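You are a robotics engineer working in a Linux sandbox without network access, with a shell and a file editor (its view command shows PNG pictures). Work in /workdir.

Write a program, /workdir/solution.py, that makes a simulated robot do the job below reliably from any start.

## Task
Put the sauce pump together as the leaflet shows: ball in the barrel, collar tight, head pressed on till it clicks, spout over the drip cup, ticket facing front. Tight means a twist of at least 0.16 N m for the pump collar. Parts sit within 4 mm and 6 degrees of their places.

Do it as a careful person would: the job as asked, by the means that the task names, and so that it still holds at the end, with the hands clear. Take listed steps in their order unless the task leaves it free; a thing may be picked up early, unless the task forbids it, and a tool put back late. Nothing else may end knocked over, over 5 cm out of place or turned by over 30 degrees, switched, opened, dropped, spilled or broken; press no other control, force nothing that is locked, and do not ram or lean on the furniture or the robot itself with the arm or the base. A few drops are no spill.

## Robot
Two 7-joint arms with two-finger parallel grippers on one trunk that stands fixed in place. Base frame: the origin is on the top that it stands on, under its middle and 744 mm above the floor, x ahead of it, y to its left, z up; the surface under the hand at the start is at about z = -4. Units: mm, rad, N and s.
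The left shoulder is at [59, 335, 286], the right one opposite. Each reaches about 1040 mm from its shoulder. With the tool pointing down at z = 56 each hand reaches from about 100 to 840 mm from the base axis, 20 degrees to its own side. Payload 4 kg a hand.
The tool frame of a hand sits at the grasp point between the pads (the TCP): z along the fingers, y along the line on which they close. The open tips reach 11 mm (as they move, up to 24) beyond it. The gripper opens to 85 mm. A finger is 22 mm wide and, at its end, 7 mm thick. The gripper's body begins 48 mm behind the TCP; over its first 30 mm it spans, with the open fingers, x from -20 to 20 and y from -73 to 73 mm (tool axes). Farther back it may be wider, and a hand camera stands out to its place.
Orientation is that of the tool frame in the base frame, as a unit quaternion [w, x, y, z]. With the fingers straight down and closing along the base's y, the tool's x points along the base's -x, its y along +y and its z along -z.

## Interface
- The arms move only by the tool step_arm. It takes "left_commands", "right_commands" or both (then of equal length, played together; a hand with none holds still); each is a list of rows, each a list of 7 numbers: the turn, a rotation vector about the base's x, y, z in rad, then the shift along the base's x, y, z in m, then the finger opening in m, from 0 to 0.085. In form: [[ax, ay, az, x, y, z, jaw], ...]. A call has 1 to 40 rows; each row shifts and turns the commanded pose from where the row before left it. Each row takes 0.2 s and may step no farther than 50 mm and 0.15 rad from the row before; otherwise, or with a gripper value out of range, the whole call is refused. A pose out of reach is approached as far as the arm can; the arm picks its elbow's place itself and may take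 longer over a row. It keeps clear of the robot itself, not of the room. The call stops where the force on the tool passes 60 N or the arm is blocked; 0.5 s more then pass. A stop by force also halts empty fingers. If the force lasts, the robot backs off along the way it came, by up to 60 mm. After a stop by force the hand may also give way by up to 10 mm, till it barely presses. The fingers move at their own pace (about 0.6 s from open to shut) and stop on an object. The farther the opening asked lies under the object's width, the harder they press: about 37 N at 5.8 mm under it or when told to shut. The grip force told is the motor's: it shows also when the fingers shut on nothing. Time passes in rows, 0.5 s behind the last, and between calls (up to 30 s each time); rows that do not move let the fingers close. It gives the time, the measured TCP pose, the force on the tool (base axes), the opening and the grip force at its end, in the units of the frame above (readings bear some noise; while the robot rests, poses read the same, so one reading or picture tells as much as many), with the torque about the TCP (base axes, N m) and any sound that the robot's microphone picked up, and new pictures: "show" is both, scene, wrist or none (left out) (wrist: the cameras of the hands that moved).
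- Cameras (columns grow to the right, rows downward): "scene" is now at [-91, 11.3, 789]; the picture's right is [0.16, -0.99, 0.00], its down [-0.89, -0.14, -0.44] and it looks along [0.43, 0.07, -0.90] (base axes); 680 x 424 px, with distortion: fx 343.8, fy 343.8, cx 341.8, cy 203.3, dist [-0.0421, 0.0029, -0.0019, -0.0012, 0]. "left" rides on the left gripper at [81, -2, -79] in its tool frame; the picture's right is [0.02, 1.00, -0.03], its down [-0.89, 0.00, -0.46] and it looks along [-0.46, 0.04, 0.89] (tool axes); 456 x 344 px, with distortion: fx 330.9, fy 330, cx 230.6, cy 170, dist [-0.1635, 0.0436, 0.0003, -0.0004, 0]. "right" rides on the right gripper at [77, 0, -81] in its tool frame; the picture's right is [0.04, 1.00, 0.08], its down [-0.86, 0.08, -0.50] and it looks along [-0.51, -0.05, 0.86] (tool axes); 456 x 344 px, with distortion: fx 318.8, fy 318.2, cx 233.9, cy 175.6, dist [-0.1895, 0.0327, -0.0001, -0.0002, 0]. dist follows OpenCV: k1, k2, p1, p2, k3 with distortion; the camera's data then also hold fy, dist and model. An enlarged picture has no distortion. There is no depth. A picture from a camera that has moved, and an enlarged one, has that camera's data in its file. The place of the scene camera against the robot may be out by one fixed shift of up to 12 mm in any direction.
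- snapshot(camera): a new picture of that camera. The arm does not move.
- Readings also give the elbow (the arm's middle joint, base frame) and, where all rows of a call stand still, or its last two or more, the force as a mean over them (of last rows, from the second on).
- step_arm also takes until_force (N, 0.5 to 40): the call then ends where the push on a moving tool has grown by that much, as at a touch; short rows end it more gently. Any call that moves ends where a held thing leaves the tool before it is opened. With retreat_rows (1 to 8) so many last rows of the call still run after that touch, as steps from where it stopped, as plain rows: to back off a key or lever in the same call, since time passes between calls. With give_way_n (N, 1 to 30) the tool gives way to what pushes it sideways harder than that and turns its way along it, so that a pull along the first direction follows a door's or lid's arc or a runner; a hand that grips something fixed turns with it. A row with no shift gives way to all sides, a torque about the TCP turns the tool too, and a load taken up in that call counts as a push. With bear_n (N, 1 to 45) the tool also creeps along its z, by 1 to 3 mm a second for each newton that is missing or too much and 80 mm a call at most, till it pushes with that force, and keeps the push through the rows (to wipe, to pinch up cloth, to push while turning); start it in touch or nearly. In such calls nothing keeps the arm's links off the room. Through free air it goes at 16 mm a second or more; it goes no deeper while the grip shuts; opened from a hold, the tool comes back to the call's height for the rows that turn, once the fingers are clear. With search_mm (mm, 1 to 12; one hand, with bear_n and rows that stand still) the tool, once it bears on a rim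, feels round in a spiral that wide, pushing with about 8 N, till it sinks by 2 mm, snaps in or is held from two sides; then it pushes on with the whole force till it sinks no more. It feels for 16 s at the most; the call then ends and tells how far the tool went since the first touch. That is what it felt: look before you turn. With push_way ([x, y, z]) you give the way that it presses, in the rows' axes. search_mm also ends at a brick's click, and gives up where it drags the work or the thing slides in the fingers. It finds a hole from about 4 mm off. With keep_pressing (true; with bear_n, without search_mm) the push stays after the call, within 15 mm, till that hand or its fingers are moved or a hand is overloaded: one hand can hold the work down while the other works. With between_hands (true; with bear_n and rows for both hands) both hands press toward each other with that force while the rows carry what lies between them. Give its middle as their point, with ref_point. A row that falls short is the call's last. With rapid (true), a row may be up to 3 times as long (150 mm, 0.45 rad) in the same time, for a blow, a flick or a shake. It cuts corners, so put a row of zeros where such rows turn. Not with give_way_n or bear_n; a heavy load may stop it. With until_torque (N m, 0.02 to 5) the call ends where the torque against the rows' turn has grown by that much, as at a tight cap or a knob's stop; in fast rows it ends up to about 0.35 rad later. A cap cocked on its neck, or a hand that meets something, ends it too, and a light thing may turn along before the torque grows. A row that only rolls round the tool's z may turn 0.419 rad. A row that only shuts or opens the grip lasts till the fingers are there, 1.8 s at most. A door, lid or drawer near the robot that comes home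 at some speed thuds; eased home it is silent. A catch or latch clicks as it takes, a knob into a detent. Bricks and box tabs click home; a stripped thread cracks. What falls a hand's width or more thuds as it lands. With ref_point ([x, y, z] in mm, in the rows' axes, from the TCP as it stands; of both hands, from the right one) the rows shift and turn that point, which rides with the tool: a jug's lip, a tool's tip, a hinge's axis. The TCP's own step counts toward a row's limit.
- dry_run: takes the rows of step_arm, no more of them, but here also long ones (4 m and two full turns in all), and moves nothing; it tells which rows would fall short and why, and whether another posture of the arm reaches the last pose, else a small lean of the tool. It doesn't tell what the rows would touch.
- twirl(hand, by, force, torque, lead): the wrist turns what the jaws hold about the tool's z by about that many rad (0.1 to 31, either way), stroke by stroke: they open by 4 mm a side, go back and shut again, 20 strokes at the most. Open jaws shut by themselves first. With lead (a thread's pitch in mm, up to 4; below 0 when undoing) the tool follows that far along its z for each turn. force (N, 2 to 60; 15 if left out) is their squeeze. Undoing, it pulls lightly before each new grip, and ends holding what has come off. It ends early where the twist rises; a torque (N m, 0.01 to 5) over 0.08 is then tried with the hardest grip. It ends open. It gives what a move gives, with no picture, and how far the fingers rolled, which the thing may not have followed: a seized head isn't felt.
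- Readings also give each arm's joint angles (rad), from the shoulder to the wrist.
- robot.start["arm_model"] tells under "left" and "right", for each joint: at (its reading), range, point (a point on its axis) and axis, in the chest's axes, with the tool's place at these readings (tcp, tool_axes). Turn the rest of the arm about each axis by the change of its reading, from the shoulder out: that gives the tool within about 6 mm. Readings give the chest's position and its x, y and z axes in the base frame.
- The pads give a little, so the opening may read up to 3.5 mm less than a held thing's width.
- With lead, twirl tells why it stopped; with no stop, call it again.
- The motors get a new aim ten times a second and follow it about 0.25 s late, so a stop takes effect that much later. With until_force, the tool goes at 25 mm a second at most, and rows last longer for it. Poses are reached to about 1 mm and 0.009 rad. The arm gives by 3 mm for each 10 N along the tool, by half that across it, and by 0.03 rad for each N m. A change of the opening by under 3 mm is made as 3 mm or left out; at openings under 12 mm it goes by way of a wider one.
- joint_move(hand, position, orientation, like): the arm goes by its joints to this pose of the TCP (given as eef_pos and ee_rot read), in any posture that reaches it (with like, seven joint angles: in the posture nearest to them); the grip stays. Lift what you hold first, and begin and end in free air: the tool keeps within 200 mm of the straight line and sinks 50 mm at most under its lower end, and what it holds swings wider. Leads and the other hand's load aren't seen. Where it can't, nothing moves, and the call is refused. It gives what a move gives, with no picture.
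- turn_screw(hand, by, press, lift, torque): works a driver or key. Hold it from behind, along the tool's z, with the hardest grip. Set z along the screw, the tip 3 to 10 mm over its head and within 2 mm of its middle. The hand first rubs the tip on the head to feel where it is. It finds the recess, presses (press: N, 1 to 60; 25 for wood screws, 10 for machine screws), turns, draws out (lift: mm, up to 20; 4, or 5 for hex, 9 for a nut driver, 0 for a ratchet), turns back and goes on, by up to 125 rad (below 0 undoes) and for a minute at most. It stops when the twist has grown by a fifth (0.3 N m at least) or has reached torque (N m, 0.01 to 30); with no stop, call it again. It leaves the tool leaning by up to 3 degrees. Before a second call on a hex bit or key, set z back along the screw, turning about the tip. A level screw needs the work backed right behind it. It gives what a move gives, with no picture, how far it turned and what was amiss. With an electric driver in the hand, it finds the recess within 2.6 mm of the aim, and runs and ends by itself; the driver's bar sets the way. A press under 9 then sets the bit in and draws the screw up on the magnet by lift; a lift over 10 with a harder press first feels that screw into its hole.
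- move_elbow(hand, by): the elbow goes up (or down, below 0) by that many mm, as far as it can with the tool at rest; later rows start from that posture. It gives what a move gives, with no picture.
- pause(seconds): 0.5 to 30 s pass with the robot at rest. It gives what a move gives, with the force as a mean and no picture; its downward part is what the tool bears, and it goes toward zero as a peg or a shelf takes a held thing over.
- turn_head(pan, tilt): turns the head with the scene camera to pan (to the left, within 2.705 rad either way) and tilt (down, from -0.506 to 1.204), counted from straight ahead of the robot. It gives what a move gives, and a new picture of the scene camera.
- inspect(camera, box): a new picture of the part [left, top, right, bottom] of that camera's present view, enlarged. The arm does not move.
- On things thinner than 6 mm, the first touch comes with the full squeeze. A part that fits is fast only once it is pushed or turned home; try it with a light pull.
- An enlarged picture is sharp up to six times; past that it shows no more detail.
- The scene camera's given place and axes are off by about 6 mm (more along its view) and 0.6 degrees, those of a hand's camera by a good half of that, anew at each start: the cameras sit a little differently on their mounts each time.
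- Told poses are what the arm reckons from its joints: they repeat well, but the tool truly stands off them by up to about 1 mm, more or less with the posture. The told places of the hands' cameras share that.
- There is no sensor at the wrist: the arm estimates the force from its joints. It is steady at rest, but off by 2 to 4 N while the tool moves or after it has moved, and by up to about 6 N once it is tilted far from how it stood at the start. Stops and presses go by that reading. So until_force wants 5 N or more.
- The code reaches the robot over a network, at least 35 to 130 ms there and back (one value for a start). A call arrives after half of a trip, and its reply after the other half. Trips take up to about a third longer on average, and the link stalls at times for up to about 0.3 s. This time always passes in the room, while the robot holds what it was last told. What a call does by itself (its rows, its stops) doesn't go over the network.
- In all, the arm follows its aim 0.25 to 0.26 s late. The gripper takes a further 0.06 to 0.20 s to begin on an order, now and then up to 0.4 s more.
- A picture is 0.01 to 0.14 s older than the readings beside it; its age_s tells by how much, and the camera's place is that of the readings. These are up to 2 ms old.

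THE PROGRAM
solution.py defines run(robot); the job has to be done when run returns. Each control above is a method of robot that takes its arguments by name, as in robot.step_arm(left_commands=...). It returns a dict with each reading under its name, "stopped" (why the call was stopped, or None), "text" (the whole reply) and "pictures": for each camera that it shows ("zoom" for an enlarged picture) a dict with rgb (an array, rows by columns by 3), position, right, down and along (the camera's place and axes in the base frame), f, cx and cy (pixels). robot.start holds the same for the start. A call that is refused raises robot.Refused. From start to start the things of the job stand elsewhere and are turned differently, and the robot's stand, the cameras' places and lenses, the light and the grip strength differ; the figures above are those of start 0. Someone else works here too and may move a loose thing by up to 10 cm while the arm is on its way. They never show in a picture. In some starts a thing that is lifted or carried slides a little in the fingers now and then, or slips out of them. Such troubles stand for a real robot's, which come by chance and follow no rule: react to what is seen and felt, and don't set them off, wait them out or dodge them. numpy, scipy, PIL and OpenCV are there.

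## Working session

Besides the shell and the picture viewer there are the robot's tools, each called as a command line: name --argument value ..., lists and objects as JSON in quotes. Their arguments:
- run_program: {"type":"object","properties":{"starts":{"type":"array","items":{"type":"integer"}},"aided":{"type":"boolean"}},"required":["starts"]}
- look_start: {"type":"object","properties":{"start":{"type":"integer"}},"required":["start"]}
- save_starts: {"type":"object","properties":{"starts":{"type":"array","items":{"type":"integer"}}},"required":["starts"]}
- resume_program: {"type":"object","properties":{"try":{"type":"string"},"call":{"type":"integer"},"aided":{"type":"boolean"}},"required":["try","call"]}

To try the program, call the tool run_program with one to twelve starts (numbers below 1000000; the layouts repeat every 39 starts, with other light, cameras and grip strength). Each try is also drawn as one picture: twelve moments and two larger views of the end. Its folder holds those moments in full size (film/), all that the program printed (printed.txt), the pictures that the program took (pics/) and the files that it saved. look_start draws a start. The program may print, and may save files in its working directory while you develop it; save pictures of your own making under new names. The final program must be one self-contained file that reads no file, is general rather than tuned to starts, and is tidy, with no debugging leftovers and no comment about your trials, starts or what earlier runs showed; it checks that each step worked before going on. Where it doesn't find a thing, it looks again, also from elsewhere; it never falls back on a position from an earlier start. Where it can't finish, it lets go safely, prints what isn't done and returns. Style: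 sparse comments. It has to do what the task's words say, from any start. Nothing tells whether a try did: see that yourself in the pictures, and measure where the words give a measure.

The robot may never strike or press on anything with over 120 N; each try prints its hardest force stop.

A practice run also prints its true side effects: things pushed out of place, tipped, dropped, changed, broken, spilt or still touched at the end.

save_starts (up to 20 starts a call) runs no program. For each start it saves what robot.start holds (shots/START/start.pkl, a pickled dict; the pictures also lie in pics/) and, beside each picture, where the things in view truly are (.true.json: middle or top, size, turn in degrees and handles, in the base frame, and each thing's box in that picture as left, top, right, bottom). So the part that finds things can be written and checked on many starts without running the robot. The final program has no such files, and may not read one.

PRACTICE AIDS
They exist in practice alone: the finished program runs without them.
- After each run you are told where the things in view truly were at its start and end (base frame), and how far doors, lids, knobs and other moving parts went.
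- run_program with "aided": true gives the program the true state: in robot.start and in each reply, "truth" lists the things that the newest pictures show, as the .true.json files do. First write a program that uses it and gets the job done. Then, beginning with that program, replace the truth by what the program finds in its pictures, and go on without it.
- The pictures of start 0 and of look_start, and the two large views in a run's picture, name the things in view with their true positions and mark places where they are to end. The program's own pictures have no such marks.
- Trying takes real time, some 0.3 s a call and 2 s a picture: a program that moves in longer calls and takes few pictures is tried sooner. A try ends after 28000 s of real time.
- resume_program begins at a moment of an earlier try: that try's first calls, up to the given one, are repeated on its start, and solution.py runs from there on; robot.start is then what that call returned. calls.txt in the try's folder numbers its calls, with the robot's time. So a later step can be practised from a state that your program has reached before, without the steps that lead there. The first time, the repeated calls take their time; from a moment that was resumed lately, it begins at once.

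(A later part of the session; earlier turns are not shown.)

```bash
cd /workdir && cat src/70_plan.py; sed -n 1,260p src/80_task.py
```

```text
# ---------------------------------------------------------------- choosing a hand and a grip

# Where a part is held: the point between the pads, the closing direction, the width there,
# how far along the part the fingertips go, a cost for holds that are meant for tight places, and the range of the hand's lean.
PAD, LEAN = 11.0, 0.96
Hold = namedtuple("Hold", "point across width floor cost lean", defaults=[0.0, (0, LEAN)])
HOLDS = {
    "pot": [Hold((0, 48.4, 92), EY, 3, 80), Hold((0, -48.4, 92), EY, 3, 80, 1)],
    "lid": [Hold((0, 0, 20), level(k * PI / 8), 39.9, 11, 0.1 * k) for k in range(4)] + [Hold((0, 44.5, 1.5), EY, 3, 5)],
    "barrel": [Hold((0, 0, 124), EY, 30, 118), Hold((0, 0, 85), EY, 30, 60, 10)],
    "ball": [Hold((0, 0, 6.65), EY, 13.3, 3)],
    "spring": [Hold((0, 0, 30), EY, 20.8, 22), Hold((0, 0, 20), EY, 20.8, 9, 10)],
    "plunger": [Hold((0, 0, 46), EY, 11.5, 32), Hold((0, 0, 53), EY, 11.5, 46, 4), Hold((0, 0, 28), EY, 11.5, 15, 10),
                Hold((0, 0, 63), EY, 8.5, 57.5, 10)],
    "collar": [Hold((0, 0, 24), EY, 50.4, 17), Hold((0, 0, 29), EY, 50.4, 27.1, 6), Hold((0, 0, 12), EY, 50.4, 3, 6)],
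    "head": [Hold((0, 0, 17), EY, 32.5, 8), Hold((-94.3, 0, 5), EX, 8.4, 7.5), Hold((-35, 0, 16.4), EY, 8.4, 12, 20),
             Hold((-30, 0, 16.5), EZ, 8.4, -20, 60)],
    "cup": [Hold((0, 0, 22), EY, 51.5, 11), Hold((0, 0, 8), EY, 46, 14)],
    "ticket": [Hold((0, 0, 37), EX, 3.6, 28, 0, (0.21, LEAN)), Hold((0, 0, 22), EY, 52.2, 14, 10, (0, 0.21))],
}
SLENDER = "barrel", "ball", "spring", "plunger", "ticket"
TILTS = [sign * tilt for tilt in (0, 0.21, 0.42, 0.63, 0.8, LEAN) for sign in (1, -1)][1:]

Grip = namedtuple("Grip", "cost tool width jaw hold")
Plan = namedtuple("Plan", "cost arm grip pick")


def is_upright(body):
    return body.axis[2] > 0.9


def symmetry_of(name):
    return 1 if name == "ticket" else LOOKS[name].symmetry


def spins(at, symmetry):
    count = symmetry or 24
    return [at @ upright(0, 2 * PI * k / count) for k in range(count)]


def nearest_spin(at, like, symmetry):
    """A pose turned about its own axis, within a symmetry, to come nearest to another."""
    R = at[:3, :3].T @ like[:3, :3]
    angle = np.arctan2(R[1, 0] - R[0, 1], R[0, 0] + R[1, 1])
    return at @ upright(0, angle - wrap(angle, 2 * PI / symmetry) if symmetry else angle)


def pad_spots(limits, width):
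    """Good points between the pads to hold a part at, each with a cost.

    No pad's corner passes the limits, which are (way in the tool's axes, distance from the point).
    """
    x, depth = np.mgrid[-10:10.1:0.5, 0.5:14.1:0.25]
    fits = np.all([PAD * abs(way[0]) - x * way[0] + depth * way[2] < limit + 0.01 for way, limit in limits], 0)
    x, depth = x[:, 0], np.where(fits, depth, 0.01).max(1)
    risk = 1 / depth + 1 / (PAD - np.abs(x))
    best = risk.argmin()
    return [(np.array([x[k], 0, fingertip(width) - depth[k]]), 2 * risk[k] + abs(x[k] - x[best]))
            for k in best + np.array([0, -8, 8, -15, 15]) if 0 <= k < len(x) and risk[k] < min(risk[best] + 0.25, 2.5)]


def grips_on(body):
    """The ways to hold a body as it lies, with the tool's pose in the body's frame, plainest first."""
    down, grips = -EZ if is_upright(body) else -body.at[2, :3], []
    for hold, side, tilt in itertools.product(HOLDS[body.name], (1, -1), TILTS):
        point, width, y = np.multiply(hold.point, body.scale), hold.width * body.scale, side * hold.across
        height = body.point(hold.point)[2] - body.foot
        to_floor = hold.floor * body.scale - point[2]
        limits = [(EZ * np.sign(to_floor), abs(to_floor)), (down, height - min(0.2 * height, 2))]
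        if hold.lean[0] <= abs(tilt) <= hold.lean[1] and abs(down @ y) < 0.45 and (to_floor < 0 or down[2] > -0.5):
            y = unit(y - down * (down @ y)) if abs(down @ y) < 0.16 else y
            z = turn(y * tilt) @ unit(down - y * (down @ y))
            R = np.column_stack([np.cross(y, z), y, z])
            for (spot, risk), gap in itertools.product(pad_spots([(way @ R, limit) for way, limit in limits], width), (7, 3)):
                cost = hold.cost + risk + 10 * tilt ** 2 + 2 * abs(tilt) + 0.5 * (7 - gap)
                grips.append(Grip(cost, pose(point - R @ spot, R), width, max(width + 2 * gap, 12.5), hold))
    return sorted(grips, key=lambda grip: grip.cost)


def before_grip(body, plan):
    """The tool's pose just clear of a body: straight above, or on its own axis where a finger has to get into the pot."""
    height = body.top + 20 - hand_model("hand", plan.grip.jaw).moved(plan.pick).foot
    return shifted(plan.pick, height * (plan.pick[:3, 2] / plan.pick[2, 2] if body.name == "pot" else EZ))


def righted(load):
    """The turn of a held body when the hand leans as far as it can toward setting it upright."""
    R = DOWN @ load.at[:3, :3]
    lean = swing(R[:, 2], EZ)
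    return turn(unit(lean) * min(norm(lean), LEAN)) @ R


def plan_transfer(mover, body, seat):
    """The best way to take a body to a seat or, with no seat, to take it so that it can be set down better."""
    best = Plan(np.inf, None, None, None)
    symmetry = symmetry_of(body.name) if abs(body.axis[2]) > 0.9 else 1
    stances = spins(nearest_spin(body.at, mover.world["stand"].at, symmetry), symmetry)
    for grip, arm in itertools.product(grips_on(body), mover.rig.arms):
        cost = grip.cost + 6 * sum(hold is grip.hold for hold in mover.bad_holds)
        if not seat and body.name not in SLENDER:
            cost += 60 * max(norm(swing(-EZ, grip.tool[:3, 2])) - LEAN - 0.3, 0)
        if cost >= best.cost or hand_model("hand", grip.jaw).moved(body.at @ grip.tool).clearance(body.cloud, 2) < 0.5:
            continue
        picking, _, pick = mover.best_pose([(arm, at @ grip.tool) for at in stances], grip.jaw, [body.name], best.cost - cost)
        placing, place = 0.0, pick
        if seat and pick is not None:
            options = seat.options(arm, grip.tool, grip.width)
            placing, _, place = mover.best_pose(options, grip.jaw, [body.name], best.cost - cost - picking)
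        if place is not None:
            best = Plan(cost + picking + placing, arm, grip, pick)
    return best if best.arm else None


# ---------------------------------------------------------------- the job

# The leaflet's steps: the part, the thing that takes it and its place there; the heights over that place
# at which it is lined up and from which on it is caught there; and the push in N that it is set in with.
Step = namedtuple("Step", "part parent place hover catch push")
STEPS = [
    Step("pot", "stand", (0, 0, 5.3), 90, 0, 6),
    Step("lid", "pot", (0, 0, 95.2), 25, 0, 6),
    Step("barrel", "lid", (0, 0, -85.5), 128, 0, 6),
    Step("ball", "lid", (0, 0, -25.5), 84, 0, 6),
    Step("spring", "lid", (0, 0, -10.5), 66, 0, 6),
    Step("plunger", "lid", (0, 0, 25.5), 31, 13, 18),
    Step("collar", "lid", (0, 0, 17.2), 86, 14, 6),
    Step("head", "lid", (0, 0, 82.7), 21, 5, 18),
    Step("cup", "stand", (-95, 0, 5.3), 15, 0, 6),
    Step("ticket", "stand", (-48.6, -100, 7), 24, 0, 6),
]
PARTS = [step.part for step in STEPS]
HIDDEN = "ball", "spring"
TOUCH = 6.0

Home = namedtuple("Home", "at tool")  # the poses of a part and of the tool when it was picked up


class Seat:
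    """The pose that a part is to take, and the height that the fingers have to stay above."""

    def __init__(self, step, at, symmetry, rim):
        self.step, self.at, self.symmetry, self.rim = step, at, symmetry, rim

    def tool_pose(self, at, tool, jaw):
        T = at @ tool
        return shifted(T, EZ * max(0, self.rim + 1.5 - hand_model("hand", jaw).moved(T).foot))

    def options(self, arm, tool, jaw):
        if self.step.push > TOUCH and norm(tool[:2, 3]) > 30:
            return []
        poses = [at @ tool for at in spins(self.at, self.symmetry)]
        rise = (self.tool_pose(self.at, tool, jaw) - poses[0])[:3, 3]
        return [(arm, shifted(T, rise)) for T in poses]

    def miss(self, body):
        """How far a body's top is off sideways and upward, and by what angle it is turned."""
        error = inverse(nearest_spin(self.at, body.at, self.symmetry)) @ body.at
        top = EZ * body.height
        offset = apply(error, top) - top
        return norm(offset[:2]), offset[2], norm(rotvec_of(error[:3, :3]))


class Job:
    def __init__(self, robot):
        self.rig, self.world = Rig(robot), World()
        self.mover = Mover(self.rig, self.world)
        self.sight = Sight(self.rig, self.world, self.mover)
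        self.done, self.homes, self.fastened, self.corrections = [], {}, set(), 0

    def seat(self, step):
        parent, place = self.world[step.parent], np.multiply(step.place, self.world.scale)
        origin, yaw = apply(parent.at, (*place[:2], parent.height)) + EZ * (place[2] - parent.height), parent.yaw
        if step.part == "head":
            yaw = heading(origin - self.seated("cup").origin)
        rim = parent.top if step.part in (*HIDDEN, "plunger") else self.world.table
        return Seat(step, upright(origin, yaw), symmetry_of(step.part), rim)

    def loose_seat(self, name, at):
        return Seat(Step(name, None, None, 50, 0, TOUCH), at, 1, self.world.table)

    def seated(self, name):
        return Body(name, SHAPES[name], self.seat(STEPS[PARTS.index(name)]).at, self.world.scale)

    def approach(self, name, seat):
        """Brings a hand near a part, if possible in a grip that suits its seat. Returns the plan, by the latest look."""
        for _ in range(5):
            body = self.world[name]
            plan = seat and plan_transfer(self.mover, body, seat) or plan_transfer(self.mover, body, None)
            if plan:
                self.mover.bring(plan.arm, before_grip(body, plan), plan.grip.jaw)
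            seen = self.sight.refresh(name)
            change = nearest_spin(seen.at, body.at, symmetry_of(name)) @ inverse(body.at)
            if plan and is_near(change @ plan.pick, plan.pick, 5, 0.1):
                return plan._replace(pick=change @ plan.pick)
            if not plan and is_near(change @ body.at, body.at, 4, 0.5):
                self.make_room(seen)
        raise Trouble(f"there was no way to grip the {name}")

    def pick(self, name, seat):
        _, arm, grip, target = plan = self.approach(name, seat)
        body = self.world[name]
        start, tips = before_grip(body, plan), hand_model("hand", grip.jaw).moved(target).foot
        lift = EZ * (start - target)[2, 3]
        arm.move([start])
        if hand_model("hand", grip.width).moved(target).foot < body.foot + 1:
            error = EZ * np.clip(arm.lower(shifted(target, EZ * (body.foot - tips - 6)), TOUCH) - 6, -3, 3)
            target, body = shifted(target, error), body.moved(shifted(body.at, error))
        blocked = arm.lower(target, TOUCH + 2) > 2
        if not blocked:
            arm.set_jaw(max(grip.width - 6, 0))
        if not arm.is_gripping or abs(arm.opening - grip.width) > 4:
            self.mover.failures.append((arm, target))
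            if blocked or arm.is_gripping:
                self.mover.bad_holds.append(grip.hold)
            arm.set_jaw(grip.jaw)
            arm.move([start], stride=15)
            raise Trouble(f"the fingers did not get hold of the {name}")
        arm.load = body.moved(inverse(target) @ body.at)
        self.homes[name] = Home(self.world.bodies.pop(name).at, target)
        arm.move([shifted(target, lift)], stride=12)
        return arm

    def line_up(self, arm, seat, T):
        """Holds the part over its seat, measures both, and returns the seat and the tool's pose at it."""
        for attempt in range(5):
            at = nearest_spin(seat.at, T @ arm.load.at, seat.symmetry)
            hover = shifted(at, EZ * seat.step.hover * self.world.scale) @ inverse(arm.load.at)
            settled = attempt and is_near(hover, arm.aim, 2, 0.02 * attempt)
            if is_near(hover, shifted(arm.aim, EZ * (hover - arm.aim)[2, 3]), 10, 0.2):
                arm.move([hover], stride=15)
            else:
                self.mover.bring(arm, hover)
            if not arm.is_gripping:
                raise Trouble(f"the {arm.load.name} slipped out")
            if settled:
                return seat, seat.tool_pose(at, inverse(arm.load.at), arm.opening)
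            before = arm.load.at
            self.sight.measure_held(arm, seat.step.parent)
            if not is_near(arm.load.at, before, 40, 0.2):
                raise Trouble(f"the {arm.load.name} has turned in the fingers")
            seat = self.seat(seat.step) if seat.step.parent else seat
        raise Trouble(f"the {arm.load.name} does not line up")

    def insert(self, arm, seat, T):
        """Lowers the held part into a seat. Returns whether it has yet to fall the rest of the way."""
        step = seat.step
        for attempt in range(3):
            seat, T = self.line_up(arm, seat, T)
            falls = seat.miss(arm.load.moved(T @ arm.load.at))[1] > 1
            bottom = T if falls else shifted(T, -5 * EZ)
            arm.lower(bottom, TOUCH)
            if attempt and (arm.at - T)[2, 3] > step.catch + 2:
                arm.feel_for_seat(TOUCH + 4 * attempt)
                bottom = shifted(arm.aim, EZ * (bottom - arm.aim)[2, 3])
                arm.lower(bottom, TOUCH)
            gap = (arm.at - T)[2, 3]
            if step.push > TOUCH:
                arm.push(bottom, step.push + 5 * attempt)
                with suppress(Trouble):
                    self.sight.measure_held(arm, step.parent)
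                gap = 0 if self.rig.clicked else seat.miss(arm.held)[1]
            if gap <= step.catch + 2:
                return falls
            arm.rise(8)
        raise Trouble(f"the {step.part} does not go in")

    def deliver(self, arm, seat):
        """Puts the held part into a seat, or aside if this grip does not allow that."""
        for gap in 14, 6:
            jaw = max(arm.opening + gap, 12.5)
            T = self.mover.best_pose(seat.options(arm, inverse(arm.load.at), arm.opening), jaw)[2]
            if T is not None:
                falls = self.insert(arm, seat, T)
                body = self.let_go(arm, jaw)
                if falls:
                    self.world.put(body.moved(nearest_spin(seat.at, body.at, 0)))
                return
        if arm.load.name == "ticket" and abs(arm.load.at[2, 0]) > 0.96 and seat.step.parent:
            self.deliver(self.hand_over(arm, seat), seat)
        else:
            self.set_down(arm, seat)

    def hand_over(self, giver, seat):
        """Passes the ticket, held flat by its edges, to the other hand, which takes it by its faces."""
        taker, = (arm for arm in self.rig.arms if arm is not giver)
        hold, jaw, top = HOLDS["ticket"][0], 18.0, unit(EZ - giver.sign * EY)
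        tips = pose(EZ * (hold.floor + 2) * self.world.scale, turn(EX * hold.lean[0]) @ turn(EZ * PI / 2))
        grips = spins(tips @ pose(EZ * fingertip(hold.width), DOWN), 2)
        grips = [grip for grip in grips if self.mover.best_pose(seat.options(taker, grip, hold.width), jaw)[1]] or grips

        def grip_at(at):
            return self.mover.best_pose([(taker, at @ grip) for grip in grips], jaw)[2]

        for _ in range(2):
            face = top * (1, 1, -1) * np.sign(giver.load.at[2, 0])
            places = [pose(spot + z * EZ, np.c_[face, np.cross(top, face), top])
                      for spot in self.world.free_spots(20) for z in (200, 300)]
            self.mover.visit([(giver, at @ inverse(giver.load.at)) for at in places if grip_at(at) is not None], giver.opening)
            self.sight.measure_held(giver, None)
            if giver.held.axis[2] > 0:
                break
        T = grip_at(giver.held.at)
        if T is None:
            raise Trouble("the other hand cannot take it over")
        self.mover.travel(taker, T @ on(0, 0, -45), jaw)
        if taker.lower(T, TOUCH + 2) < 2:
            taker.set_jaw(0)
        if not taker.is_gripping:
            taker.set_jaw(jaw)
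            taker.draw_back(30)
            raise Trouble("the other hand did not get hold of it")
        taker.load, giver.load = giver.held.moved(inverse(taker.at) @ giver.held.at), None
        giver.set_jaw(giver.opening + 14)
        giver.draw_back(40)
        return taker

    def set_down(self, arm, seat=None):
        """Lowers the held part onto a free place, if possible one from where it can be taken to its seat."""
        load, jaw, options = arm.load, max(arm.opening + 12, 12.5), []
        body = load.moved(self.homes[load.name].tool @ load.at if load.name in SLENDER else pose(R=righted(load)))
        centred = shifted(body.at, -np.r_[body.middle[:2], body.foot])
        spots = self.world.free_spots(body.reach + 20)
        for at in [at @ centred for spot in spots for at in spins(pose(spot), 8)]:
            T = at @ inverse(load.at)
            option = arm, shifted(T, EZ * max(self.world.table + 1.2 - hand_model("hand", jaw).moved(T).foot, 0))
            if self.mover.best_pose([option], jaw, limit=6)[1]:
                options.append(option)
                if seat and len(options) < 16 and plan_transfer(self.mover, load.moved(at), seat):
                    options = [option]
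                    break
        _, T = self.mover.visit(options, jaw, lift=30)
        arm.lower(shifted(T, -2 * EZ), TOUCH)
        self.sight.refresh(self.let_go(arm, jaw).name)

    def let_go(self, arm, jaw):
        body, arm.load = arm.held, None
        self.world.put(body)
        arm.set_jaw(jaw)
        arm.draw_back(max(body.top + 20 - arm.hand.foot, 20))
        return body

    def put_back(self, arm):
        """Gets rid of a held part: where it stood before, on a free place, or straight down."""
        name = arm.load.name
        with suppress(Trouble):
            self.deliver(arm, self.loose_seat(name, self.homes[name].at))
        if arm.load:
            with suppress(Trouble):
                self.set_down(arm)
        if arm.load:
            arm.lower(shifted(arm.aim, EZ * (self.world.table - arm.held.foot)), TOUCH)
            self.let_go(arm, arm.opening + 12)

    def from_above(self, at, symmetry, opening, jaw, ignored, lift):
        """Brings a hand straight over a pose. Returns it and the tool pose that puts its fingertips there."""
        poses = [spin @ pose(EZ * fingertip(opening), DOWN) for spin in spins(at, symmetry)]
        return self.mover.visit(list(itertools.product(self.rig.arms, poses)), jaw, ignored, lift)

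    def straddle(self, body, at):
        """Sets the open fingers round a part of the pump that is to be turned about the axis of a pose."""
        hold = HOLDS[body.name][0]
        width, tips = hold.width * body.scale, shifted(at, EZ * hold.floor * body.scale)
        arm, T = self.from_above(tips, 2 * symmetry_of(body.name), width, width + 16, [body.name, "lid"], 35)
        if arm.lower(T, TOUCH + 2) > 2:
            arm.rise(35)
            raise Trouble(f"the fingers met something on their way to the {body.name}")
        return arm, width

    def tighten(self, collar):
        arm, _ = self.straddle(collar, pose(collar.origin))
        reply = self.rig.call("twirl", hand=arm.side, by=24, force=25, torque=0.4, lead=4)
        arm.aim, arm.samples, arm.jaw = arm.at, 1, min(arm.opening, 85.0)
        if "rose to the torque" in reply["text"]:
```

```bash
cd /workdir && sed -n 260,502p src/80_task.py
```

```text
        if "rose to the torque" in reply["text"]:
            self.fastened.add("collar")
        arm.rise(40)
        self.check_lid()

    def press(self, body, seat):
        """Presses a part home from the top with shut fingertips."""
        arm, T = self.from_above(shifted(seat.at, EZ * (body.top - seat.at[2, 3])), 0, 0, 0, [body.name], 20)
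        bottom = shifted(T, EZ * (seat.at[2, 3] + body.height - body.top - 5))
        arm.lower(bottom, TOUCH)
        arm.push(bottom, 44)
        arm.move([shifted(T, 25 * EZ)], stride=15)
        arm.set_jaw(60)
        if body.name == "head" and not (self.rig.clicked or "head" in self.fastened):
            raise Trouble("it did not click")

    def put_fingers_on(self, body, places, way, angle=0.0, jaw=0.0):
        """Sets the fingertips on a body, if a hand can shift and turn so far from one of the places. Returns that hand."""
        poses = [at @ pose(EZ * fingertip(jaw), DOWN) for at in places]
        options = [(arm, T) for arm, T in itertools.product(self.rig.arms, poses)
                   if all(self.mover.best_pose([(arm, shifted(yawed(T, share * angle), share * way))], jaw, [body.name])[1]
                          for share in (0, 1, 0.5, 0.25, 0.75))]
        if not options:
            return None
        arm, T = self.mover.visit(options, jaw, [body.name], 15)
        arm.lower(shifted(T, EZ * (body.foot - body.top)), TOUCH)
        return arm

    def drag(self, body):
        """Tries to slide a part under the fingertips to where there is more room, or to roll it as far as they reach."""
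        ways = self.world.ways_out(body, self.rig.fixtures)
        ways.sort(key=lambda way: not plan_transfer(self.mover, body.moved(shifted(body.at, way)), None))
        jaw, force = (0.0, TOUCH) if rolls(body) else (12.5, 2 * TOUCH)
        for way, leans in itertools.product(ways, ([0], both(0.4), both(0.7))):
            way = unit(way) * 28 if rolls(body) else way
            spot = body.middle - unit(way) * 0.3 * min(norm(way), body.top - body.foot)
            spot = body.point(LOOKS["head"].anchor) if body.name == "head" else spot
            places = [at @ pose(R=turn(EY * lean)) @ on(-PAD * np.sign(lean), 0) for lean in leans
                      for at in spins(upright((*spot[:2], body.top), heading(way)), 2 if rolls(body) else 12)]
            if arm := self.put_fingers_on(body, places, way, jaw=jaw):
                arm.follow([arm.aim] * 5 + [shifted(arm.aim, way)], stride=3, bear_n=force, push_way=[0, 0, -1])
                self.world.put(body.moved(shifted(body.at, way / (2 if rolls(body) else 1))))
                return arm
        return None

    def swivel(self, pot):
        """Tries to turn a pot that lies on its side under the open fingertips, so that a hand can get at its mouth."""
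        top, choices = upright((*pot.middle[:2], pot.top), heading(pot.axis) + PI / 4), []
        for angle in np.radians([sign * degrees for degrees in range(30, 181, 30) for sign in (1, -1)]):
            after = pot.moved(yawed(top, angle) @ inverse(top) @ pot.at)
            if plan := plan_transfer(self.mover, after, None):
                choices.append((plan.cost + abs(angle), angle, after))
        for _, angle, after in sorted(choices, key=first):
            if arm := self.put_fingers_on(pot, spins(top, 4), 0 * EZ, angle, 85.0):
                arm.follow([yawed(arm.aim, angle)], bear_n=2 * TOUCH, push_way=[0, 0, -1])
                self.world.put(after)
                return arm
        return None

    def topple(self, pot):
        """Tries to tip a fallen pot toward standing, over a lower edge, with the fingertips on the edge above it."""
        for way in self.world.ways_over(pot, self.rig.fixtures):
            edge = upright((*(pot.middle + way * pot.height / 2)[:2], pot.top), heading(way))
            arc = [pot.height * (np.sin(angle) * way + (np.cos(angle) - 1) * EZ) for angle in np.arange(1, 11) / 10]
            if arm := self.put_fingers_on(pot, spins(edge, 2), arc[-1] + 45 * way):
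                arm.follow([shifted(arm.aim, shift) for shift in arc], stride=4, bear_n=TOUCH)
                arm.lower(shifted(arm.aim, 45 * way), 2 * TOUCH)
                return arm
        return None

    def make_room(self, body):
        """Shifts a part that cannot be gripped as it lies."""
        fallen_pot = body.name == "pot" and body.axis[2] < 0.3
        arm = fallen_pot and (self.topple(body) or self.swivel(body)) or self.drag(body)
        if not arm:
            raise Trouble(f"no hand can get at the {body.name}")
        arm.rise(body.top + 20 - arm.hand.foot)
        self.mover.park(arm)
        if not self.sight.update(self.world[body.name], Sight.CLEAR):
            self.sight.search(body.name)

    def straighten(self, head, seat):
        """Stands the fastened head upright, with its spout over the cup's place."""
        self.corrections += 1
        arm, width = self.straddle(head, head.at)
        arm.set_jaw(width - 3)
        arm.move([shifted(seat.at, EZ * (head.at - seat.at)[2, 3]) @ inverse(head.at) @ arm.aim], stride=3)
        arm.set_jaw(width + 16)
        arm.rise(40)

    def reseat(self, lid):
        """Lifts the lid a little by the collar and sets it back into the pot."""
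        change = nearest_spin(self.seated("lid").at, lid.at, 4) @ inverse(lid.at)
        collar = self.seated("collar").moved(pose(lid.point(STEPS[PARTS.index("collar")].place), lid.at[:3, :3]))
        plan = plan_transfer(self.mover, collar, None)
        if not plan:
            raise Trouble("no hand can set the lid back")
        _, arm, grip, T = plan
        self.mover.bring(arm, T @ on(0, 0, -30), grip.jaw)
        if arm.lower(T, TOUCH + 2) < 2:
            arm.set_jaw(grip.width - 6)
            arm.move([shifted(T, 8 * EZ), shifted(change @ T, 10 * EZ)], stride=5)
            if arm.lower(shifted(change @ T, -3 * EZ), TOUCH) > 5:
                arm.feel_for_seat(TOUCH + 4)
            arm.set_jaw(grip.jaw)
            for body in self.world.without():
                if body is lid or body.name == "head" and body.foot > collar.top:
                    self.world.put(body.moved(change @ body.at))
        arm.draw_back(25)

    def check_lid(self):
        """Makes sure that the work on the pump has not lifted the lid onto the pot's rim."""
        for attempt in range(5):
            lid, score, _ = self.sight.measure(self.world["lid"], span=16, skew=PI / 4)
            if score > Sight.LIKELY:
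                self.world.put(lid)
            if self.world["lid"].point(circle(8) * 46)[:, 2].max() < self.seated("lid").origin[2] + 3:
                return
            if attempt:
                self.reseat(self.world["lid"])
            self.mover.park_all()
        raise Trouble("the lid does not sit on the pot")

    def clear_way(self, step):
        """Puts aside the loose parts that lie where this one has to go."""
        ghost = self.seated(step.part)
        blockers = [body for body in self.world.without(step.part, *self.done) if step.parent == "stand"
                    and body.name in PARTS and ghost.clearance(body.cloud * (1, 1, 0) + EZ * ghost.foot) < 4]
        for body in sorted(blockers, key=lambda body: not plan_transfer(self.mover, body, None)):
            self.set_down(self.pick(body.name, None))

    def locate(self, step):
        """Where a part is. One that was put in its seat or lost on the way is looked for there first."""
        name, seat = step.part, self.seat(step)
        body, seated = self.world.bodies.get(name), self.seated(name)
        if body and seat.miss(body)[0] > 15:
            return body
        if name in HIDDEN:
            if name in self.sight.contents(self.seated("barrel")):
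                self.world.put(seated)
                return seated
        elif body:
            return self.sight.refresh(name)
        elif name in self.homes:
            for height in sorted({0, 0.7 * step.catch}):
                if self.sight.update(seated.moved(shifted(seated.at, height * EZ)), Sight.SURE):
                    return self.world[name]
        return self.sight.search(name)

    def advance(self, step):
        """Does the next thing that a step needs. Returns whether it is complete."""
        name = step.part
        for arm in self.rig.arms:
            if arm.load and arm.load.name == name:
                self.deliver(arm, self.seat(step))
            elif arm.load:
                self.set_down(arm)
        if name == "head":
            self.check_lid()
        body, seat = self.locate(step), self.seat(step)
        aside, above, angle = seat.miss(body)
        centred = aside < 18 and is_upright(body) if name == "head" else aside < 12 and body.axis[2] > 0.98
        caught = step.catch and centred and -12 < above < step.catch + 3
        if caught and self.rig.clicked:
            self.fastened.add(name)
        if not caught and (aside > 3.5 or angle > 0.075 or abs(above) > 3.5):
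            self.sight.check([part for part in PARTS if part != name and part not in self.done])
            self.clear_way(step)
            self.deliver(self.pick(name, seat), seat)
        elif name == "collar" and (above > 3 or name not in self.fastened):
            self.tighten(body)
        elif caught and (above > 5 if name in self.fastened else above > 3.5 or name == "head"):
            self.press(body, seat)
        elif name == "head" and angle > 0.045 + 0.015 * self.corrections:
            self.straighten(body, seat)
        else:
            self.world.put(body.moved(shifted(body.at, -above * EZ)))
            return True
        return False

    def install(self, step):
        troubles = []
        for _ in range(14):
            try:
                if self.advance(step):
                    return
            except Trouble as trouble:
                print(f"Trouble with the {step.part}: {trouble}.")
                troubles.append(str(trouble))
                self.check_grip(give_up=len(troubles) % 3 == 0)
                if troubles.count(troubles[-1]) == (2 if isinstance(trouble, Missing) else 4):
                    break
        raise Trouble(f"the {step.part} could not be put in its place")

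    def check_grip(self, give_up):
        for arm in self.rig.arms:
            if arm.load:
                arm.set_jaw(arm.jaw)
                if not arm.is_gripping:
                    arm.load = None
                elif give_up:
                    with suppress(Trouble):
                        self.put_back(arm)

    def prepare(self):
        self.rig.turn_head(0.0, 1.02)
        self.sight.calibrate(self.sight.survey())
        self.sight.find(["board", "pot", "lid", "barrel", "collar", "head", "cup", "ticket", "plunger", "spring", "ball"],
                        self.sight.survey())
        if "ticket" in self.world.bodies:
            ticket = self.world["ticket"]
            under = upright((*ticket.origin[:2], self.world.table), ticket.yaw)
            self.sight.update(Body("rest", SHAPES["rest"], under, self.world.scale))

    def assemble(self):
        for step in STEPS[len(self.done):]:
            self.install(step)
            self.done.append(step.part)
            if step.part in ("barrel", "plunger", "collar"):
                self.world.join(step.parent, step.part, pose(step.place))
        for step in reversed(STEPS[PARTS.index("head"):]):
            self.mover.park_all()
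            self.done.remove(step.part)
            self.install(step)
            self.done.append(step.part)

    def finish(self):
        """Sets down whatever a hand still holds and takes both hands away."""
        with suppress(Trouble, Unsafe):
            self.check_grip(give_up=True)
        for arm in self.rig.arms:
            with suppress(Trouble, Unsafe):
                self.mover.park(arm)


def run(robot):
    job = Job(robot)
    try:
        job.prepare()
        job.assemble()
    except Exception as reason:
        print(f"Stopped: {reason}. Not done: {', '.join(part for part in PARTS if part not in job.done)}.")
    job.finish()
```

```bash
cd /workdir && ls runs/097_start293 | head -50; sed -n 228,286p runs/097_start293/calls.txt | cut -c1-200; grep -n "^\[2[3-8]" runs/097_start293/o.txt | cut -c1-700 | head -30; cat hooks.py
```

```text
cal.pkl
calls.txt
film
film.png
m
o.txt
pics
printed.txt
solution.py
state_pot.pkl
texts.txt
228 195.3 s inspect
229 195.4 s inspect
230 195.5 s inspect
231 195.6 s inspect
232 196.7 s dry_run
233 198.3 s step_arm
234 205.1 s step_arm
235 205.1 s inspect
236 205.2 s inspect
237 205.3 s inspect
238 205.3 s inspect
239 205.5 s inspect
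240 205.6 s inspect
241 205.6 s inspect
242 205.7 s inspect
243 205.8 s inspect
244 206.8 s dry_run
245 212.8 s step_arm
246 213.6 s step_arm
247 213.7 s inspect
248 213.8 s inspect
249 213.9 s inspect
250 214.0 s inspect
251 214.1 s inspect
252 214.2 s inspect
253 214.3 s inspect
254 214.4 s inspect
255 214.5 s inspect
256 215.5 s dry_run
257 221.5 s step_arm
258 222.4 s step_arm
259 222.5 s inspect
260 222.6 s inspect
261 222.7 s inspect
262 222.7 s inspect
263 222.8 s inspect
264 222.9 s inspect
265 223.0 s inspect
266 223.1 s inspect
267 223.1 s inspect
268 224.2 s dry_run
269 229.2 s step_arm
270 229.2 s inspect
271 229.3 s inspect
272 229.4 s inspect
273 229.5 s inspect
274 229.6 s inspect
275 229.7 s inspect
276 229.8 s inspect
277 229.8 s inspect
278 229.9 s inspect
279 230.9 s dry_run
280 237.1 s step_arm
281 238.1 s step_arm
282 238.2 s dry_run
283 241.6 s step_arm
284 242.6 s step_arm
285 244.1 s step_arm
286 247.1 s step_arm
45:[231 183s 277r] plan pot 1.0r left cost 13.5 grip 6.7 tilt 36 roll 0.9
46:[234 205s 284r] PRINT Trouble with the pot: the left hand fell short.
47:[234 205s 284r] miss pot 229.6 -55.0 90.7
48:[243 205s 290r] plan pot 0.8r left cost 12.8 grip 6.7 tilt 36 roll 0.9
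49:[246 214s 296r]   step_arm left {} pos [559.4, 406.6, 159.4] F [-0.9, -0.1, -2.0] open 17.1 stop: stopped in row 2 (left hand): the force on the tool passed its limit a heard: None
50:[246 214s 296r] PRINT Trouble with the pot: the left hand met something.
51:[246 214s 296r] miss pot 229.6 -55.0 90.7
52:[255 214s 301r] plan pot 0.9r left cost 12.8 grip 6.7 tilt 36 roll 0.9
53:[258 222s 308r] PRINT Trouble with the pot: the left hand fell short.
54:[258 222s 308r] miss pot 229.6 -55.0 90.7
55:[267 222s 314r] plan pot 0.8r left cost 12.8 grip 6.7 tilt 36 roll 0.9
56:[269 229s 319r]   step_arm left {} pos [558.8, 402.7, 170.1] F [-2.1, 0.2, -0.2] open 17.1 stop: stopped in row 23 (left hand): the force on the tool passed its limit  heard: None
57:[269 229s 319r] PRINT Trouble with the pot: the left hand met something.
58:[269 229s 319r] miss pot 229.6 -55.0 90.7
59:[278 229s 325r] plan pot 0.8r left cost 12.8 grip 6.7 tilt 36 roll 0.9
60:[281 238s 332r]   step_arm left {} pos [564.9, 407.2, 162.7] F [0.1, -0.1, 3.4] open 17.1 stop: stopped in row 2 (left hand): the force on the tool passed its limit a heard: None
61:[281 238s 332r] PRINT Stopped: the hands keep meeting things on their way. Not done: pot, lid, barrel, ball, spring, plunger, collar, head, cup, ticket.
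62:[286 247s 338r] END maxrss 339 cpu 60
import pickle,time,os,traceback
np.set_printoptions(precision=1,suppress=True,linewidth=170)
NM={'square sauce pot':'pot','sauce pot lid':'lid','pump barrel':'barrel','valve ball':'ball','pump spring':'spring','pump plunger':'plunger','drip cup':'cup','oyster sauce ticket':'ticket','pump collar':'collar','pump head':'head','ticket rest':'rest','draining board':'board','leaflet':'leaflet'}
_H=dict(t0=time.time(),t=0,calls=0,n=0,truth={})
def log(*a): print(f"[{_H['calls']} {_H['t']:.0f}s {time.time()-_H['t0']:.0f}r]",*a,file=open('o.txt','a'))
_call=Rig.call
def _c(self,name,**k):
    try: r=_call(self,name,**k)
    except Trouble as t: log('REFUSED',t); raise
    if name=='joint_move': log('JOINT',k['hand'],r[k['hand']+'_joint angles'])
    _H['calls']+=1; _H['t']=r.get('t',_H['t']); _H['rig']=self
    t=r.get('truth',[]); t=t['things'] if isinstance(t,dict) else t
    for x in t:
        if x['name'] in NM: _H['truth'][NM[x['name']]]=x
    o={a:b for a,b in k.items() if 'commands' not in a}
    if name=='dry_run' and 'every row is in reach' not in r['text']: log('DRY',r['text'][:400].replace('\n',' '))
    if name in('step_arm','twirl') and (r.get('stopped') or r.get('heard') or o):
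        s='left' if 'left_commands' in k or k.get('hand')=='left' else 'right'
        log(' ',name,s,o,'pos',r[s+'_eef_pos'],'F',r[s+'_force'],'open',r[s+'_opening'],'stop:',(r.get('stopped') or '')[:70],'heard:',r.get('heard'))
    print(_H['calls'],name,o,r['text'] if name!='inspect' else '',file=open('texts.txt','a'))
    return r
Rig.call=_c
def _overlay(pic,bodies,text=''):
    im=cv2.cvtColor(np.clip(pic.image,0,255).astype(np.uint8),cv2.COLOR_RGB2BGR)
    for b in bodies:
        if pic.shows(b):
            for p in pic.outline(b)[1]: cv2.circle(im,tuple(np.round(p*16).astype(int).tolist()),10,(0,255,0),-1,cv2.LINE_AA,4)
    k=344/im.shape[0]; im=cv2.resize(im,(int(im.shape[1]*k),344),interpolation=cv2.INTER_AREA); w=im.shape[1]; im=im[:,max(w//2-228,0):w//2+228].copy()
    cv2.putText(im,text,(2,14),0,0.5,(0,0,0),3);cv2.putText(im,text,(2,14),0,0.5,(0,255,255),1)
    return im
def _dump(f,pictures,bodies):
    B=lambda b:(b.name,b.at,b.scale)
    pickle.dump(([dict({k:v for k,v in p.__dict__.items() if k not in('_fields','_paints','rules','robot')},image=cv2.imencode('.png',p.image.astype(np.uint8))[1],lens=(p.lens.name,p.lens.fix),screens=[B(b) for b in p.screens]) for p in pictures],[B(b) for b in bodies],{k:v for k,v in _H['rig'].readings.items() if k not in('pictures','arm_model')}),open(f,'wb'))
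_fit=fit
def fit(pictures,estimates,*a,**k):
    if k.get('lenses') and not os.path.exists('cal.pkl'): _dump('cal.pkl',pictures,[e.body for e in estimates])
    return _fit(pictures,estimates,*a,**k)
_plan=plan_transfer
def plan_transfer(mover,body,seat):
    t=time.time(); p=_plan(mover,body,seat)
    log('plan',body.name,f'{time.time()-t:.1f}r',*((p.arm.side,f'cost {p.cost:.1f} grip {p.grip.cost:.1f} tilt {np.degrees(np.arccos(min(1,-p.pick[2,2]))):.0f} roll {p.arm.posture(p.pick)[3]:.1f}') if p else ('NONE',)))
    return p
_agree=agreement
def agreement(pictures,body,*a):
    s=_agree(pictures,body,*a)
    if sys._getframe(1).f_code.co_name=='fitted': return s
    _=0; _H['n']+=1; t=_H['truth'].get(body.name); os.makedirs('m',exist_ok=True)
    d=[f'{p.lens.name[0]}{p.score(body,0.5,True):.2f}/{p.score(body,0.5):.2f}@{p.share_seen(body):.1f}' for p in pictures]
    c=(body.cloud.min(0)+body.cloud.max(0))/2
    log(f"m{_H['n']} {body.name} {s:.2f}",*d,'at',c,f'tilt {np.degrees(np.arccos(min(body.axis[2],1))):.1f}',*(('err',c-t['centre']) if t else ()))
    if pictures:
        cv2.imwrite(f"m/{_H['n']}.jpg",np.hstack([_overlay(p,[b for b in p.screens if p.subjects and b.name in p.subjects],f"{_H['n']} {body.name} {x}") for p,x in zip(pictures,d)]))
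        _dump(f"m/{_H['n']}.pkl",pictures,[body])
    return s
import sys,types,glob
def _reg():
    m=types.ModuleType(Job.__module__); m.__dict__.update(Job.prepare.__globals__); sys.modules[Job.__module__]=m
Picture.__getstate__=lambda s:dict({k:v for k,v in s.__dict__.items() if k!='rules'},_fields={},_paints={},image=cv2.imencode('.png',s.image.astype(np.uint8))[1])
Picture.__setstate__=lambda s,d:s.__dict__.update(d,_fields={},_paints={},image=cv2.imdecode(d['image'],1))
def _cp(s):
    c=Picture.__new__(Picture); c.__dict__.update(s.__dict__); return c
Picture.__copy__=_cp
Rig.__getstate__=lambda s:dict(s.__dict__,robot=None,readings={k:v for k,v in s.readings.items() if k!='pictures'})
_STOP=open('/workdir/stop.txt').read().split() if os.path.exists('/workdir/stop.txt') else []
_install=Job.install
def _i(self,step):
    _reg(); log('STEP',step.part)
    if step.part in _STOP: raise Trouble('STOP')
    if not os.path.exists(f'state_{step.part}.pkl'): pickle.dump((self,_H['calls']),open(f'state_{step.part}.pkl','wb'))
    return _install(self,step)
Job.install=_i
_init=Job.__init__; _prepare=Job.prepare
_RESUME=open('/workdir/resume.txt').read().strip() if os.path.exists('/workdir/resume.txt') else ''
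def _in(self,robot):
    if _RESUME and robot.start.get('t',1)>0:
        _reg(); j,_H['calls'],_H['only']=min(((*pickle.load(open('/workdir/runs/'+f.split(':')[0],'rb')),f.split(':')[1:]) for f in _RESUME.split()),key=lambda x:abs(x[0].rig.readings['t']-robot.start['t'])+sum(norm(a.reading('eef_pos')-robot.start.get(a.side+'_eef_pos',0)) for a in x[0].rig.arms if a.side+'_eef_pos' in robot.start))
        for s in STEPS:
            if s.part in j.done and s.part in ('barrel','plunger','collar') and s.part in j.world.bodies: j.world.join('lid',s.part,pose(s.place))
        self.__dict__.update(j.__dict__); self.rig.robot=robot; self.rig.bumps=0; self.rig.clicked=False; self.resumed=True; self.mover.bad_holds=[]; self.corrections=0
        for l in self.rig.lenses: l.casts=[c for c in l.casts if len(c)==3]
        self.rig.readings.update({k:v for k,v in robot.pause(seconds=0.5).items()})
        for a in self.rig.arms:
            if not is_near(a.aim,a.at,3,0.03): a.aim,a.jaw=a.at,min(max(a.opening,0),85.0)
    else: _init(self,robot)
Job.__init__=_in
Job.prepare=lambda s:None if hasattr(s,'resumed') else _prepare(s)

import builtins
def print(*a,**k):
    if 'file' not in k: log('PRINT',*a)
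    builtins.print(*a,**k)

import resource,random,json
_fin=Job.finish
def _f(self):
    _fin(self); log('END maxrss',resource.getrusage(resource.RUSAGE_SELF).ru_maxrss//1024,'cpu',round(time.process_time()))
Job.finish=_f
_DROP=json.load(open('/workdir/drop.json')) if os.path.exists('/workdir/drop.json') else {}
random=random.Random(os.urandom(8))
_settle=settle
def settle(pictures,guess):
    _H['s']=_H.get('s',0)+1; os.makedirs('m',exist_ok=True); _dump(f"m/s{_H['s']}.pkl",pictures,[guess]); t=time.process_time()
    b=_settle(pictures,guess); log(f"settle s{_H['s']} {time.process_time()-t:.0f}cpu",len(pictures)); return b
_move=Arm.move
def _m(self,poses,stride=48.0):
    if self.load and len(poses)>3 and self.load.name in _DROP and random.random()<_DROP.pop(self.load.name):
        rows=self.rows(poses,stride)[:38]; k=random.randrange(1,len(rows)); rows=rows[:k]+[r[:6]+[min(self.opening+14,85)/1000] for r in rows[k:k+1]+[[0.0]*7]]
        self.rig.call('step_arm',**{self.side+'_commands':rows}); self.aim=self.at; log('DROP',self.load.name,self.at[:3,3])
        raise Trouble('dropped on purpose')
    return _move(self,poses,stride)
Arm.move=_m
if _DROP:
    def _assemble(self):
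        broken=False
        for step in [s for s in STEPS if s.part in _H.get('only',[])] or STEPS[len(self.done):]:
            if step.part in self.done: self.done.remove(step.part)
            if broken and step.parent!='stand': continue
            try: self.install(step)
            except Trouble as t:
                log('FAIL',step.part,t); broken=True; self.check_grip(True); continue
            self.done.append(step.part)
            if step.part in ("barrel","plunger","collar"): self.world.join(step.parent,step.part,pose(step.place))
    Job.assemble=_assemble
    def print(*a,**k):
        builtins.print(*a,**k) if 'file' in k else log('PRINT',*a)
    _adv=Job.advance
    def _a(self,step):
        _reg(); pickle.dump((self,_H['calls']),open(f"state_{_H['calls']}.pkl",'wb')); return _adv(self,step)
    Job.advance=_a

import warnings
warnings.showwarning=lambda msg,*a,**k:log('WARN',msg,[f'{f.name}:{f.lineno}' for f in traceback.extract_stack()[-7:-1]])

_miss=Seat.miss
def _ms(self,body):
    r=_miss(self,body)
    if sys._getframe(1).f_code.co_name=='advance': log('miss',self.step.part,round(r[0],1),round(r[1],1),round(np.degrees(r[2]),1))
    return r
Seat.miss=_ms
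_mh=Sight.measure_held
def _mh2(self,arm,parent):
    before=arm.load.at; _mh(self,arm,parent)
    log('slide',(arm.load.at-before)[:3,3],np.degrees(rotvec_of(arm.load.at[:3,:3]@before[:3,:3].T)))
Sight.measure_held=_mh2
```

```bash
cd /workdir && cat src/20_models.py | head -140
```

```text
# ---------------------------------------------------------------- models, at nominal size

def both(half):
    return -half, half


def on(x, y, z=0.0):
    return pose((x, y, z))


def rod(start, end, radius):
    way = end - start
    return Round("robot", (-radius, norm(way) + radius), radius, at=pose(start, turn(swing(EZ, way))))


SHAPES = {
    "stand": [Block("steel", (-127, 62.8), (-136.3, 63.5), (0, 5)),
              Block("steel", both(58.25), both(58.25), (5, 80), wall=5.5, rims=(1,)),
              Round("steel", (5, 10), 25.5, 23, on(-95, 0)),
              Block("black", both(7.4), both(32.7), (5, 18.5), wall=(4.6, 5), at=on(-48.6, -100)),
              Block("black", both(2.8), both(27.7), (5, 6.8), at=on(-48.6, -100), rims=())],
    "pot": [Block("black", both(49.9), both(49.9), (3, 100.6), wall=3, corner=6, rims=(1,)),
            Block("black", both(49.9), both(49.9), (0, 3), corner=6, rims=(0,))],
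    "lid": [Block("white", both(46), both(46), (0, 5.7), wall=3, rims=()),
            Block("white", both(54), both(54), (5.7, 8.8), bore=15.6),
            Round("white", (8.8, 27.8), 19.1, 15.6, rims=(1,))],
    "barrel": [Round("white", (0, 48), 5.8, rims=(0,)),
               Round("white", (48, 55.8), (5.8, 15), rims=()),
               Round("white", (55.8, 113.6), 15, 11.9, rims=(0,), mouth=False),
               Round("white", (113.6, 116.5), 18.8, 11.9, mouth=False),
               Round("white", (116.5, 128.9), 15, 11.9, rims=(1,))],
    "ball": [Sphere("chrome", 6.65, on(0, 0, 6.65))],
    "spring": [Coil("wire", 10.4, 0.6, (0, 1, 7, 8), (0.8, 2.95, 31.8, 33.9))],
    "plunger": [Round("blue", (0, 12.6), 11.3),
                Round("mirror", (12.6, 56.6), 5.75),
                Round("mirror", (56.6, 65.4), 4.25, rims=(1,)),
                Round("chrome", (65.4, 66.7), (4.25, 3.15), rims=(1,), sides=False)],
    "collar": [Round("black", (0, 26), 25.2, 20, rims=(0,)),
               Round("black", (25, 26), 20, rims=(), sides=False),
               Round("black", (26, 30.3), 25.2, 6.7, rims=(1,))],
    "head": [Round("red", (0, 9.75), 10.9, rims=(0,)),
             Round("red", (9.75, 23.6), 16.25),
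             Round("red", (23.6, 26), (15, 10), rims=(), sides=False),
             Round("red", (16, 95), 4.2, at=pose((0, 0, 17.1), turn(EY * -1.591)), rims=()),
             Sphere("red", 4.2, on(-94.3, 0, 15.2)),
             Round("red", (1, 15), 4.2, at=on(-94.3, 0), rims=())],
    "cup": [Round("white", (0, 3), (21.05, 21.45), rims=(0,)),
            Round("white", (3, 9.5), (21.45, 22.3), (18.7, 19.5), rims=()),
            Round("white", (9.5, 24.6), (22.3, 26.05), (19.5, 23.3), rims=(1,))],
    "ticket": [Block("yellow", both(1.8), both(26.1), (0, 44.2))],
    "rest": [Block("green", (2.7, 19.1), both(33.6), (0, 14.7)),
             Block("green", (-19.1, -2.7), both(33.6), (0, 14.7)),
             Block("green", both(2.7), both(33.6), (0, 5), rims=())],
    "board": [Block("green", both(67), both(67), (0, 5)),
              Round("green", (5, 43.8), 10.3, 6.3, on(38.7, 33.8), rims=(1,)),
              Round("green", (5, 13), 16.1, 12.2, on(38.7, -33.8), rims=(1,)),
              Round("green", (5, 13), 15.7, 11.8, on(-38.7, 33.8), rims=(1,)),
              Round("green", (5, 7.3), 9.2, 5.5, on(-38.7, -33.8), rims=(1,), sides=False)],
}

# How a thing is found: a paint that shows in a spot of some radius round an anchor point, the search span and
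# step, its turn symmetry (0 is round) and the turns from upright into the other ways that it can lie.
Looks = namedtuple("Looks", "paint anchor radius span step symmetry lying")
LOOKS = {
    "stand": Looks("steel", (-25, -25, 30), 70, 50, 3.5, 1, []),
    "board": Looks("green", (0, 0, 5), 50, 25, 2.5, 1, []),
    "rest": Looks("green", (0, 0, 10), 20, 16, 1.7, 2, []),
    "pot": Looks("black", (0, 0, 50), 45, 25, 2.5, 4, [EY * PI / 2]),
    "lid": Looks("white", (0, 0, 10), 40, 30, 2.5, 4, [EY * PI]),
    "barrel": Looks("white", (0, 0, 90), 12, 24, 1.7, 0, [EY * 1.51]),
    "ball": Looks("chrome", (0, 0, 6.65), 4, 12, 0.9, 0, []),
    "spring": Looks("wire", (0, 0, 17), 9, 14, 1.3, 0, [EY * PI / 2]),
    "plunger": Looks("blue", (0, 0, 7), 8, 14, 1.3, 0, [EY * 1.69]),
    "collar": Looks("black", (0, 0, 15), 20, 20, 1.7, 0, [EY * PI, EY * PI / 2]),
    "head": Looks("red", (0, 0, 17), 13, 10, 2.0, 1, [EX * PI, EX * PI / 2, EX * -PI / 2]),
    "cup": Looks("white", (0, 0, 12), 20, 24, 1.7, 0, [EY * PI, EY * 1.37]),
    "ticket": Looks("yellow", (0, 0, 25), 8, 18, 1.3, 2, [EY * PI / 2]),
}

MAST = Body("mast", [Round("robot", (0, 60), 62),
                     Round("robot", (60, 130), 30),
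                     Block("robot", (-115, 60), both(26), (128, 152)),
                     rod(np.array([-22, 0, 160]), np.array([-150, 0, 620]), 22)])
ARM_BASE = [Block("robot", both(49), both(49), (-10, 6)), Round("robot", (6, 340), 49)]
ARM_SWEEP = [Round("robot", (200, 520), (65, 120))]
LEAFLET_FOOT = [Block("paper", (-52, 100), both(205), (0, 5))]
UPPER_ARM, FOREARM, WRIST_TO_TCP = 421.0, 314.0, 309.5
REACH, BEND = (256, 720), 1.97


def leaflet_shape(stretch):
    return [Block("paper", (0, 2), both(210), (0, 323 * stretch), at=pose((-70, 0, 2), turn(EY * 0.61)))]


def carton_shape(stretch):
    return [Block("brown", both(75), both(120), (0, 200 * stretch))]


def fingertip(jaw):
    """How far the fingertips reach beyond the TCP at an opening."""
    return np.sqrt(57.3 ** 2 - (jaw / 2 - 5.6) ** 2) - 33.25


def pad_model(name, jaw, at):
    """The light strips on the finger pads' near sides, and the pads' far edges."""
    length, solids = fingertip(jaw) - np.array([37.44, 5]), []
    for side in (1, -1):
        solids += [Block("robot", (10.99, 11), side * (jaw / 2 + np.array([1.57, 6.61])), length, rims=(0,)),
                   Block("robot", (-11, -10.99), side * (jaw / 2 + np.array([0, 0.01])), length, rims=(0,))]
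    return Body(name, solids, at)


@lru_cache
def hand_model(name, jaw):
    """The room taken by the gripper with its camera and wrist, in the tool frame."""
    tip, half, span = fingertip(jaw), jaw / 2, 62 + 12 * jaw / 85
    finger = [(11, 0, 6.6, tip - 37.5, tip),
              (7, 2, 13.5, tip - 40, tip - 6),
              (12, 2, 21, tip - 46, tip - 38.5),
              (12, 2, 28, -48, tip - 42.5),
              (12, 2, 32, -48, tip - 47.5),
              (19.5, 1, 14, -48, tip - 41),
              (14, 2, (31 + span - half) / 2, -48, tip - 51),
              (14, 2, span - half, -48, -42)]
    solids = [Block("robot", both(x), (side * (half + inner), side * (half + outer)), z)
              for x, inner, outer, *z in finger for side in (1, -1)]
    solids += [Block("robot", both(20), both(span), (-95, -48)),
               Block("robot", both(33), both(43), (-98, -62)),
               Round("robot", (-135, -98), 39),
               Round("robot", (-360, -135), 47),
               Block("robot", (-56, -30), both(25), (-124, -82)),
               Block("robot", (30, 100), both(24), (-125, -76)),
               Block("robot", (37, 80), both(46), (-177, -135))]
    return Body(name, solids)
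```

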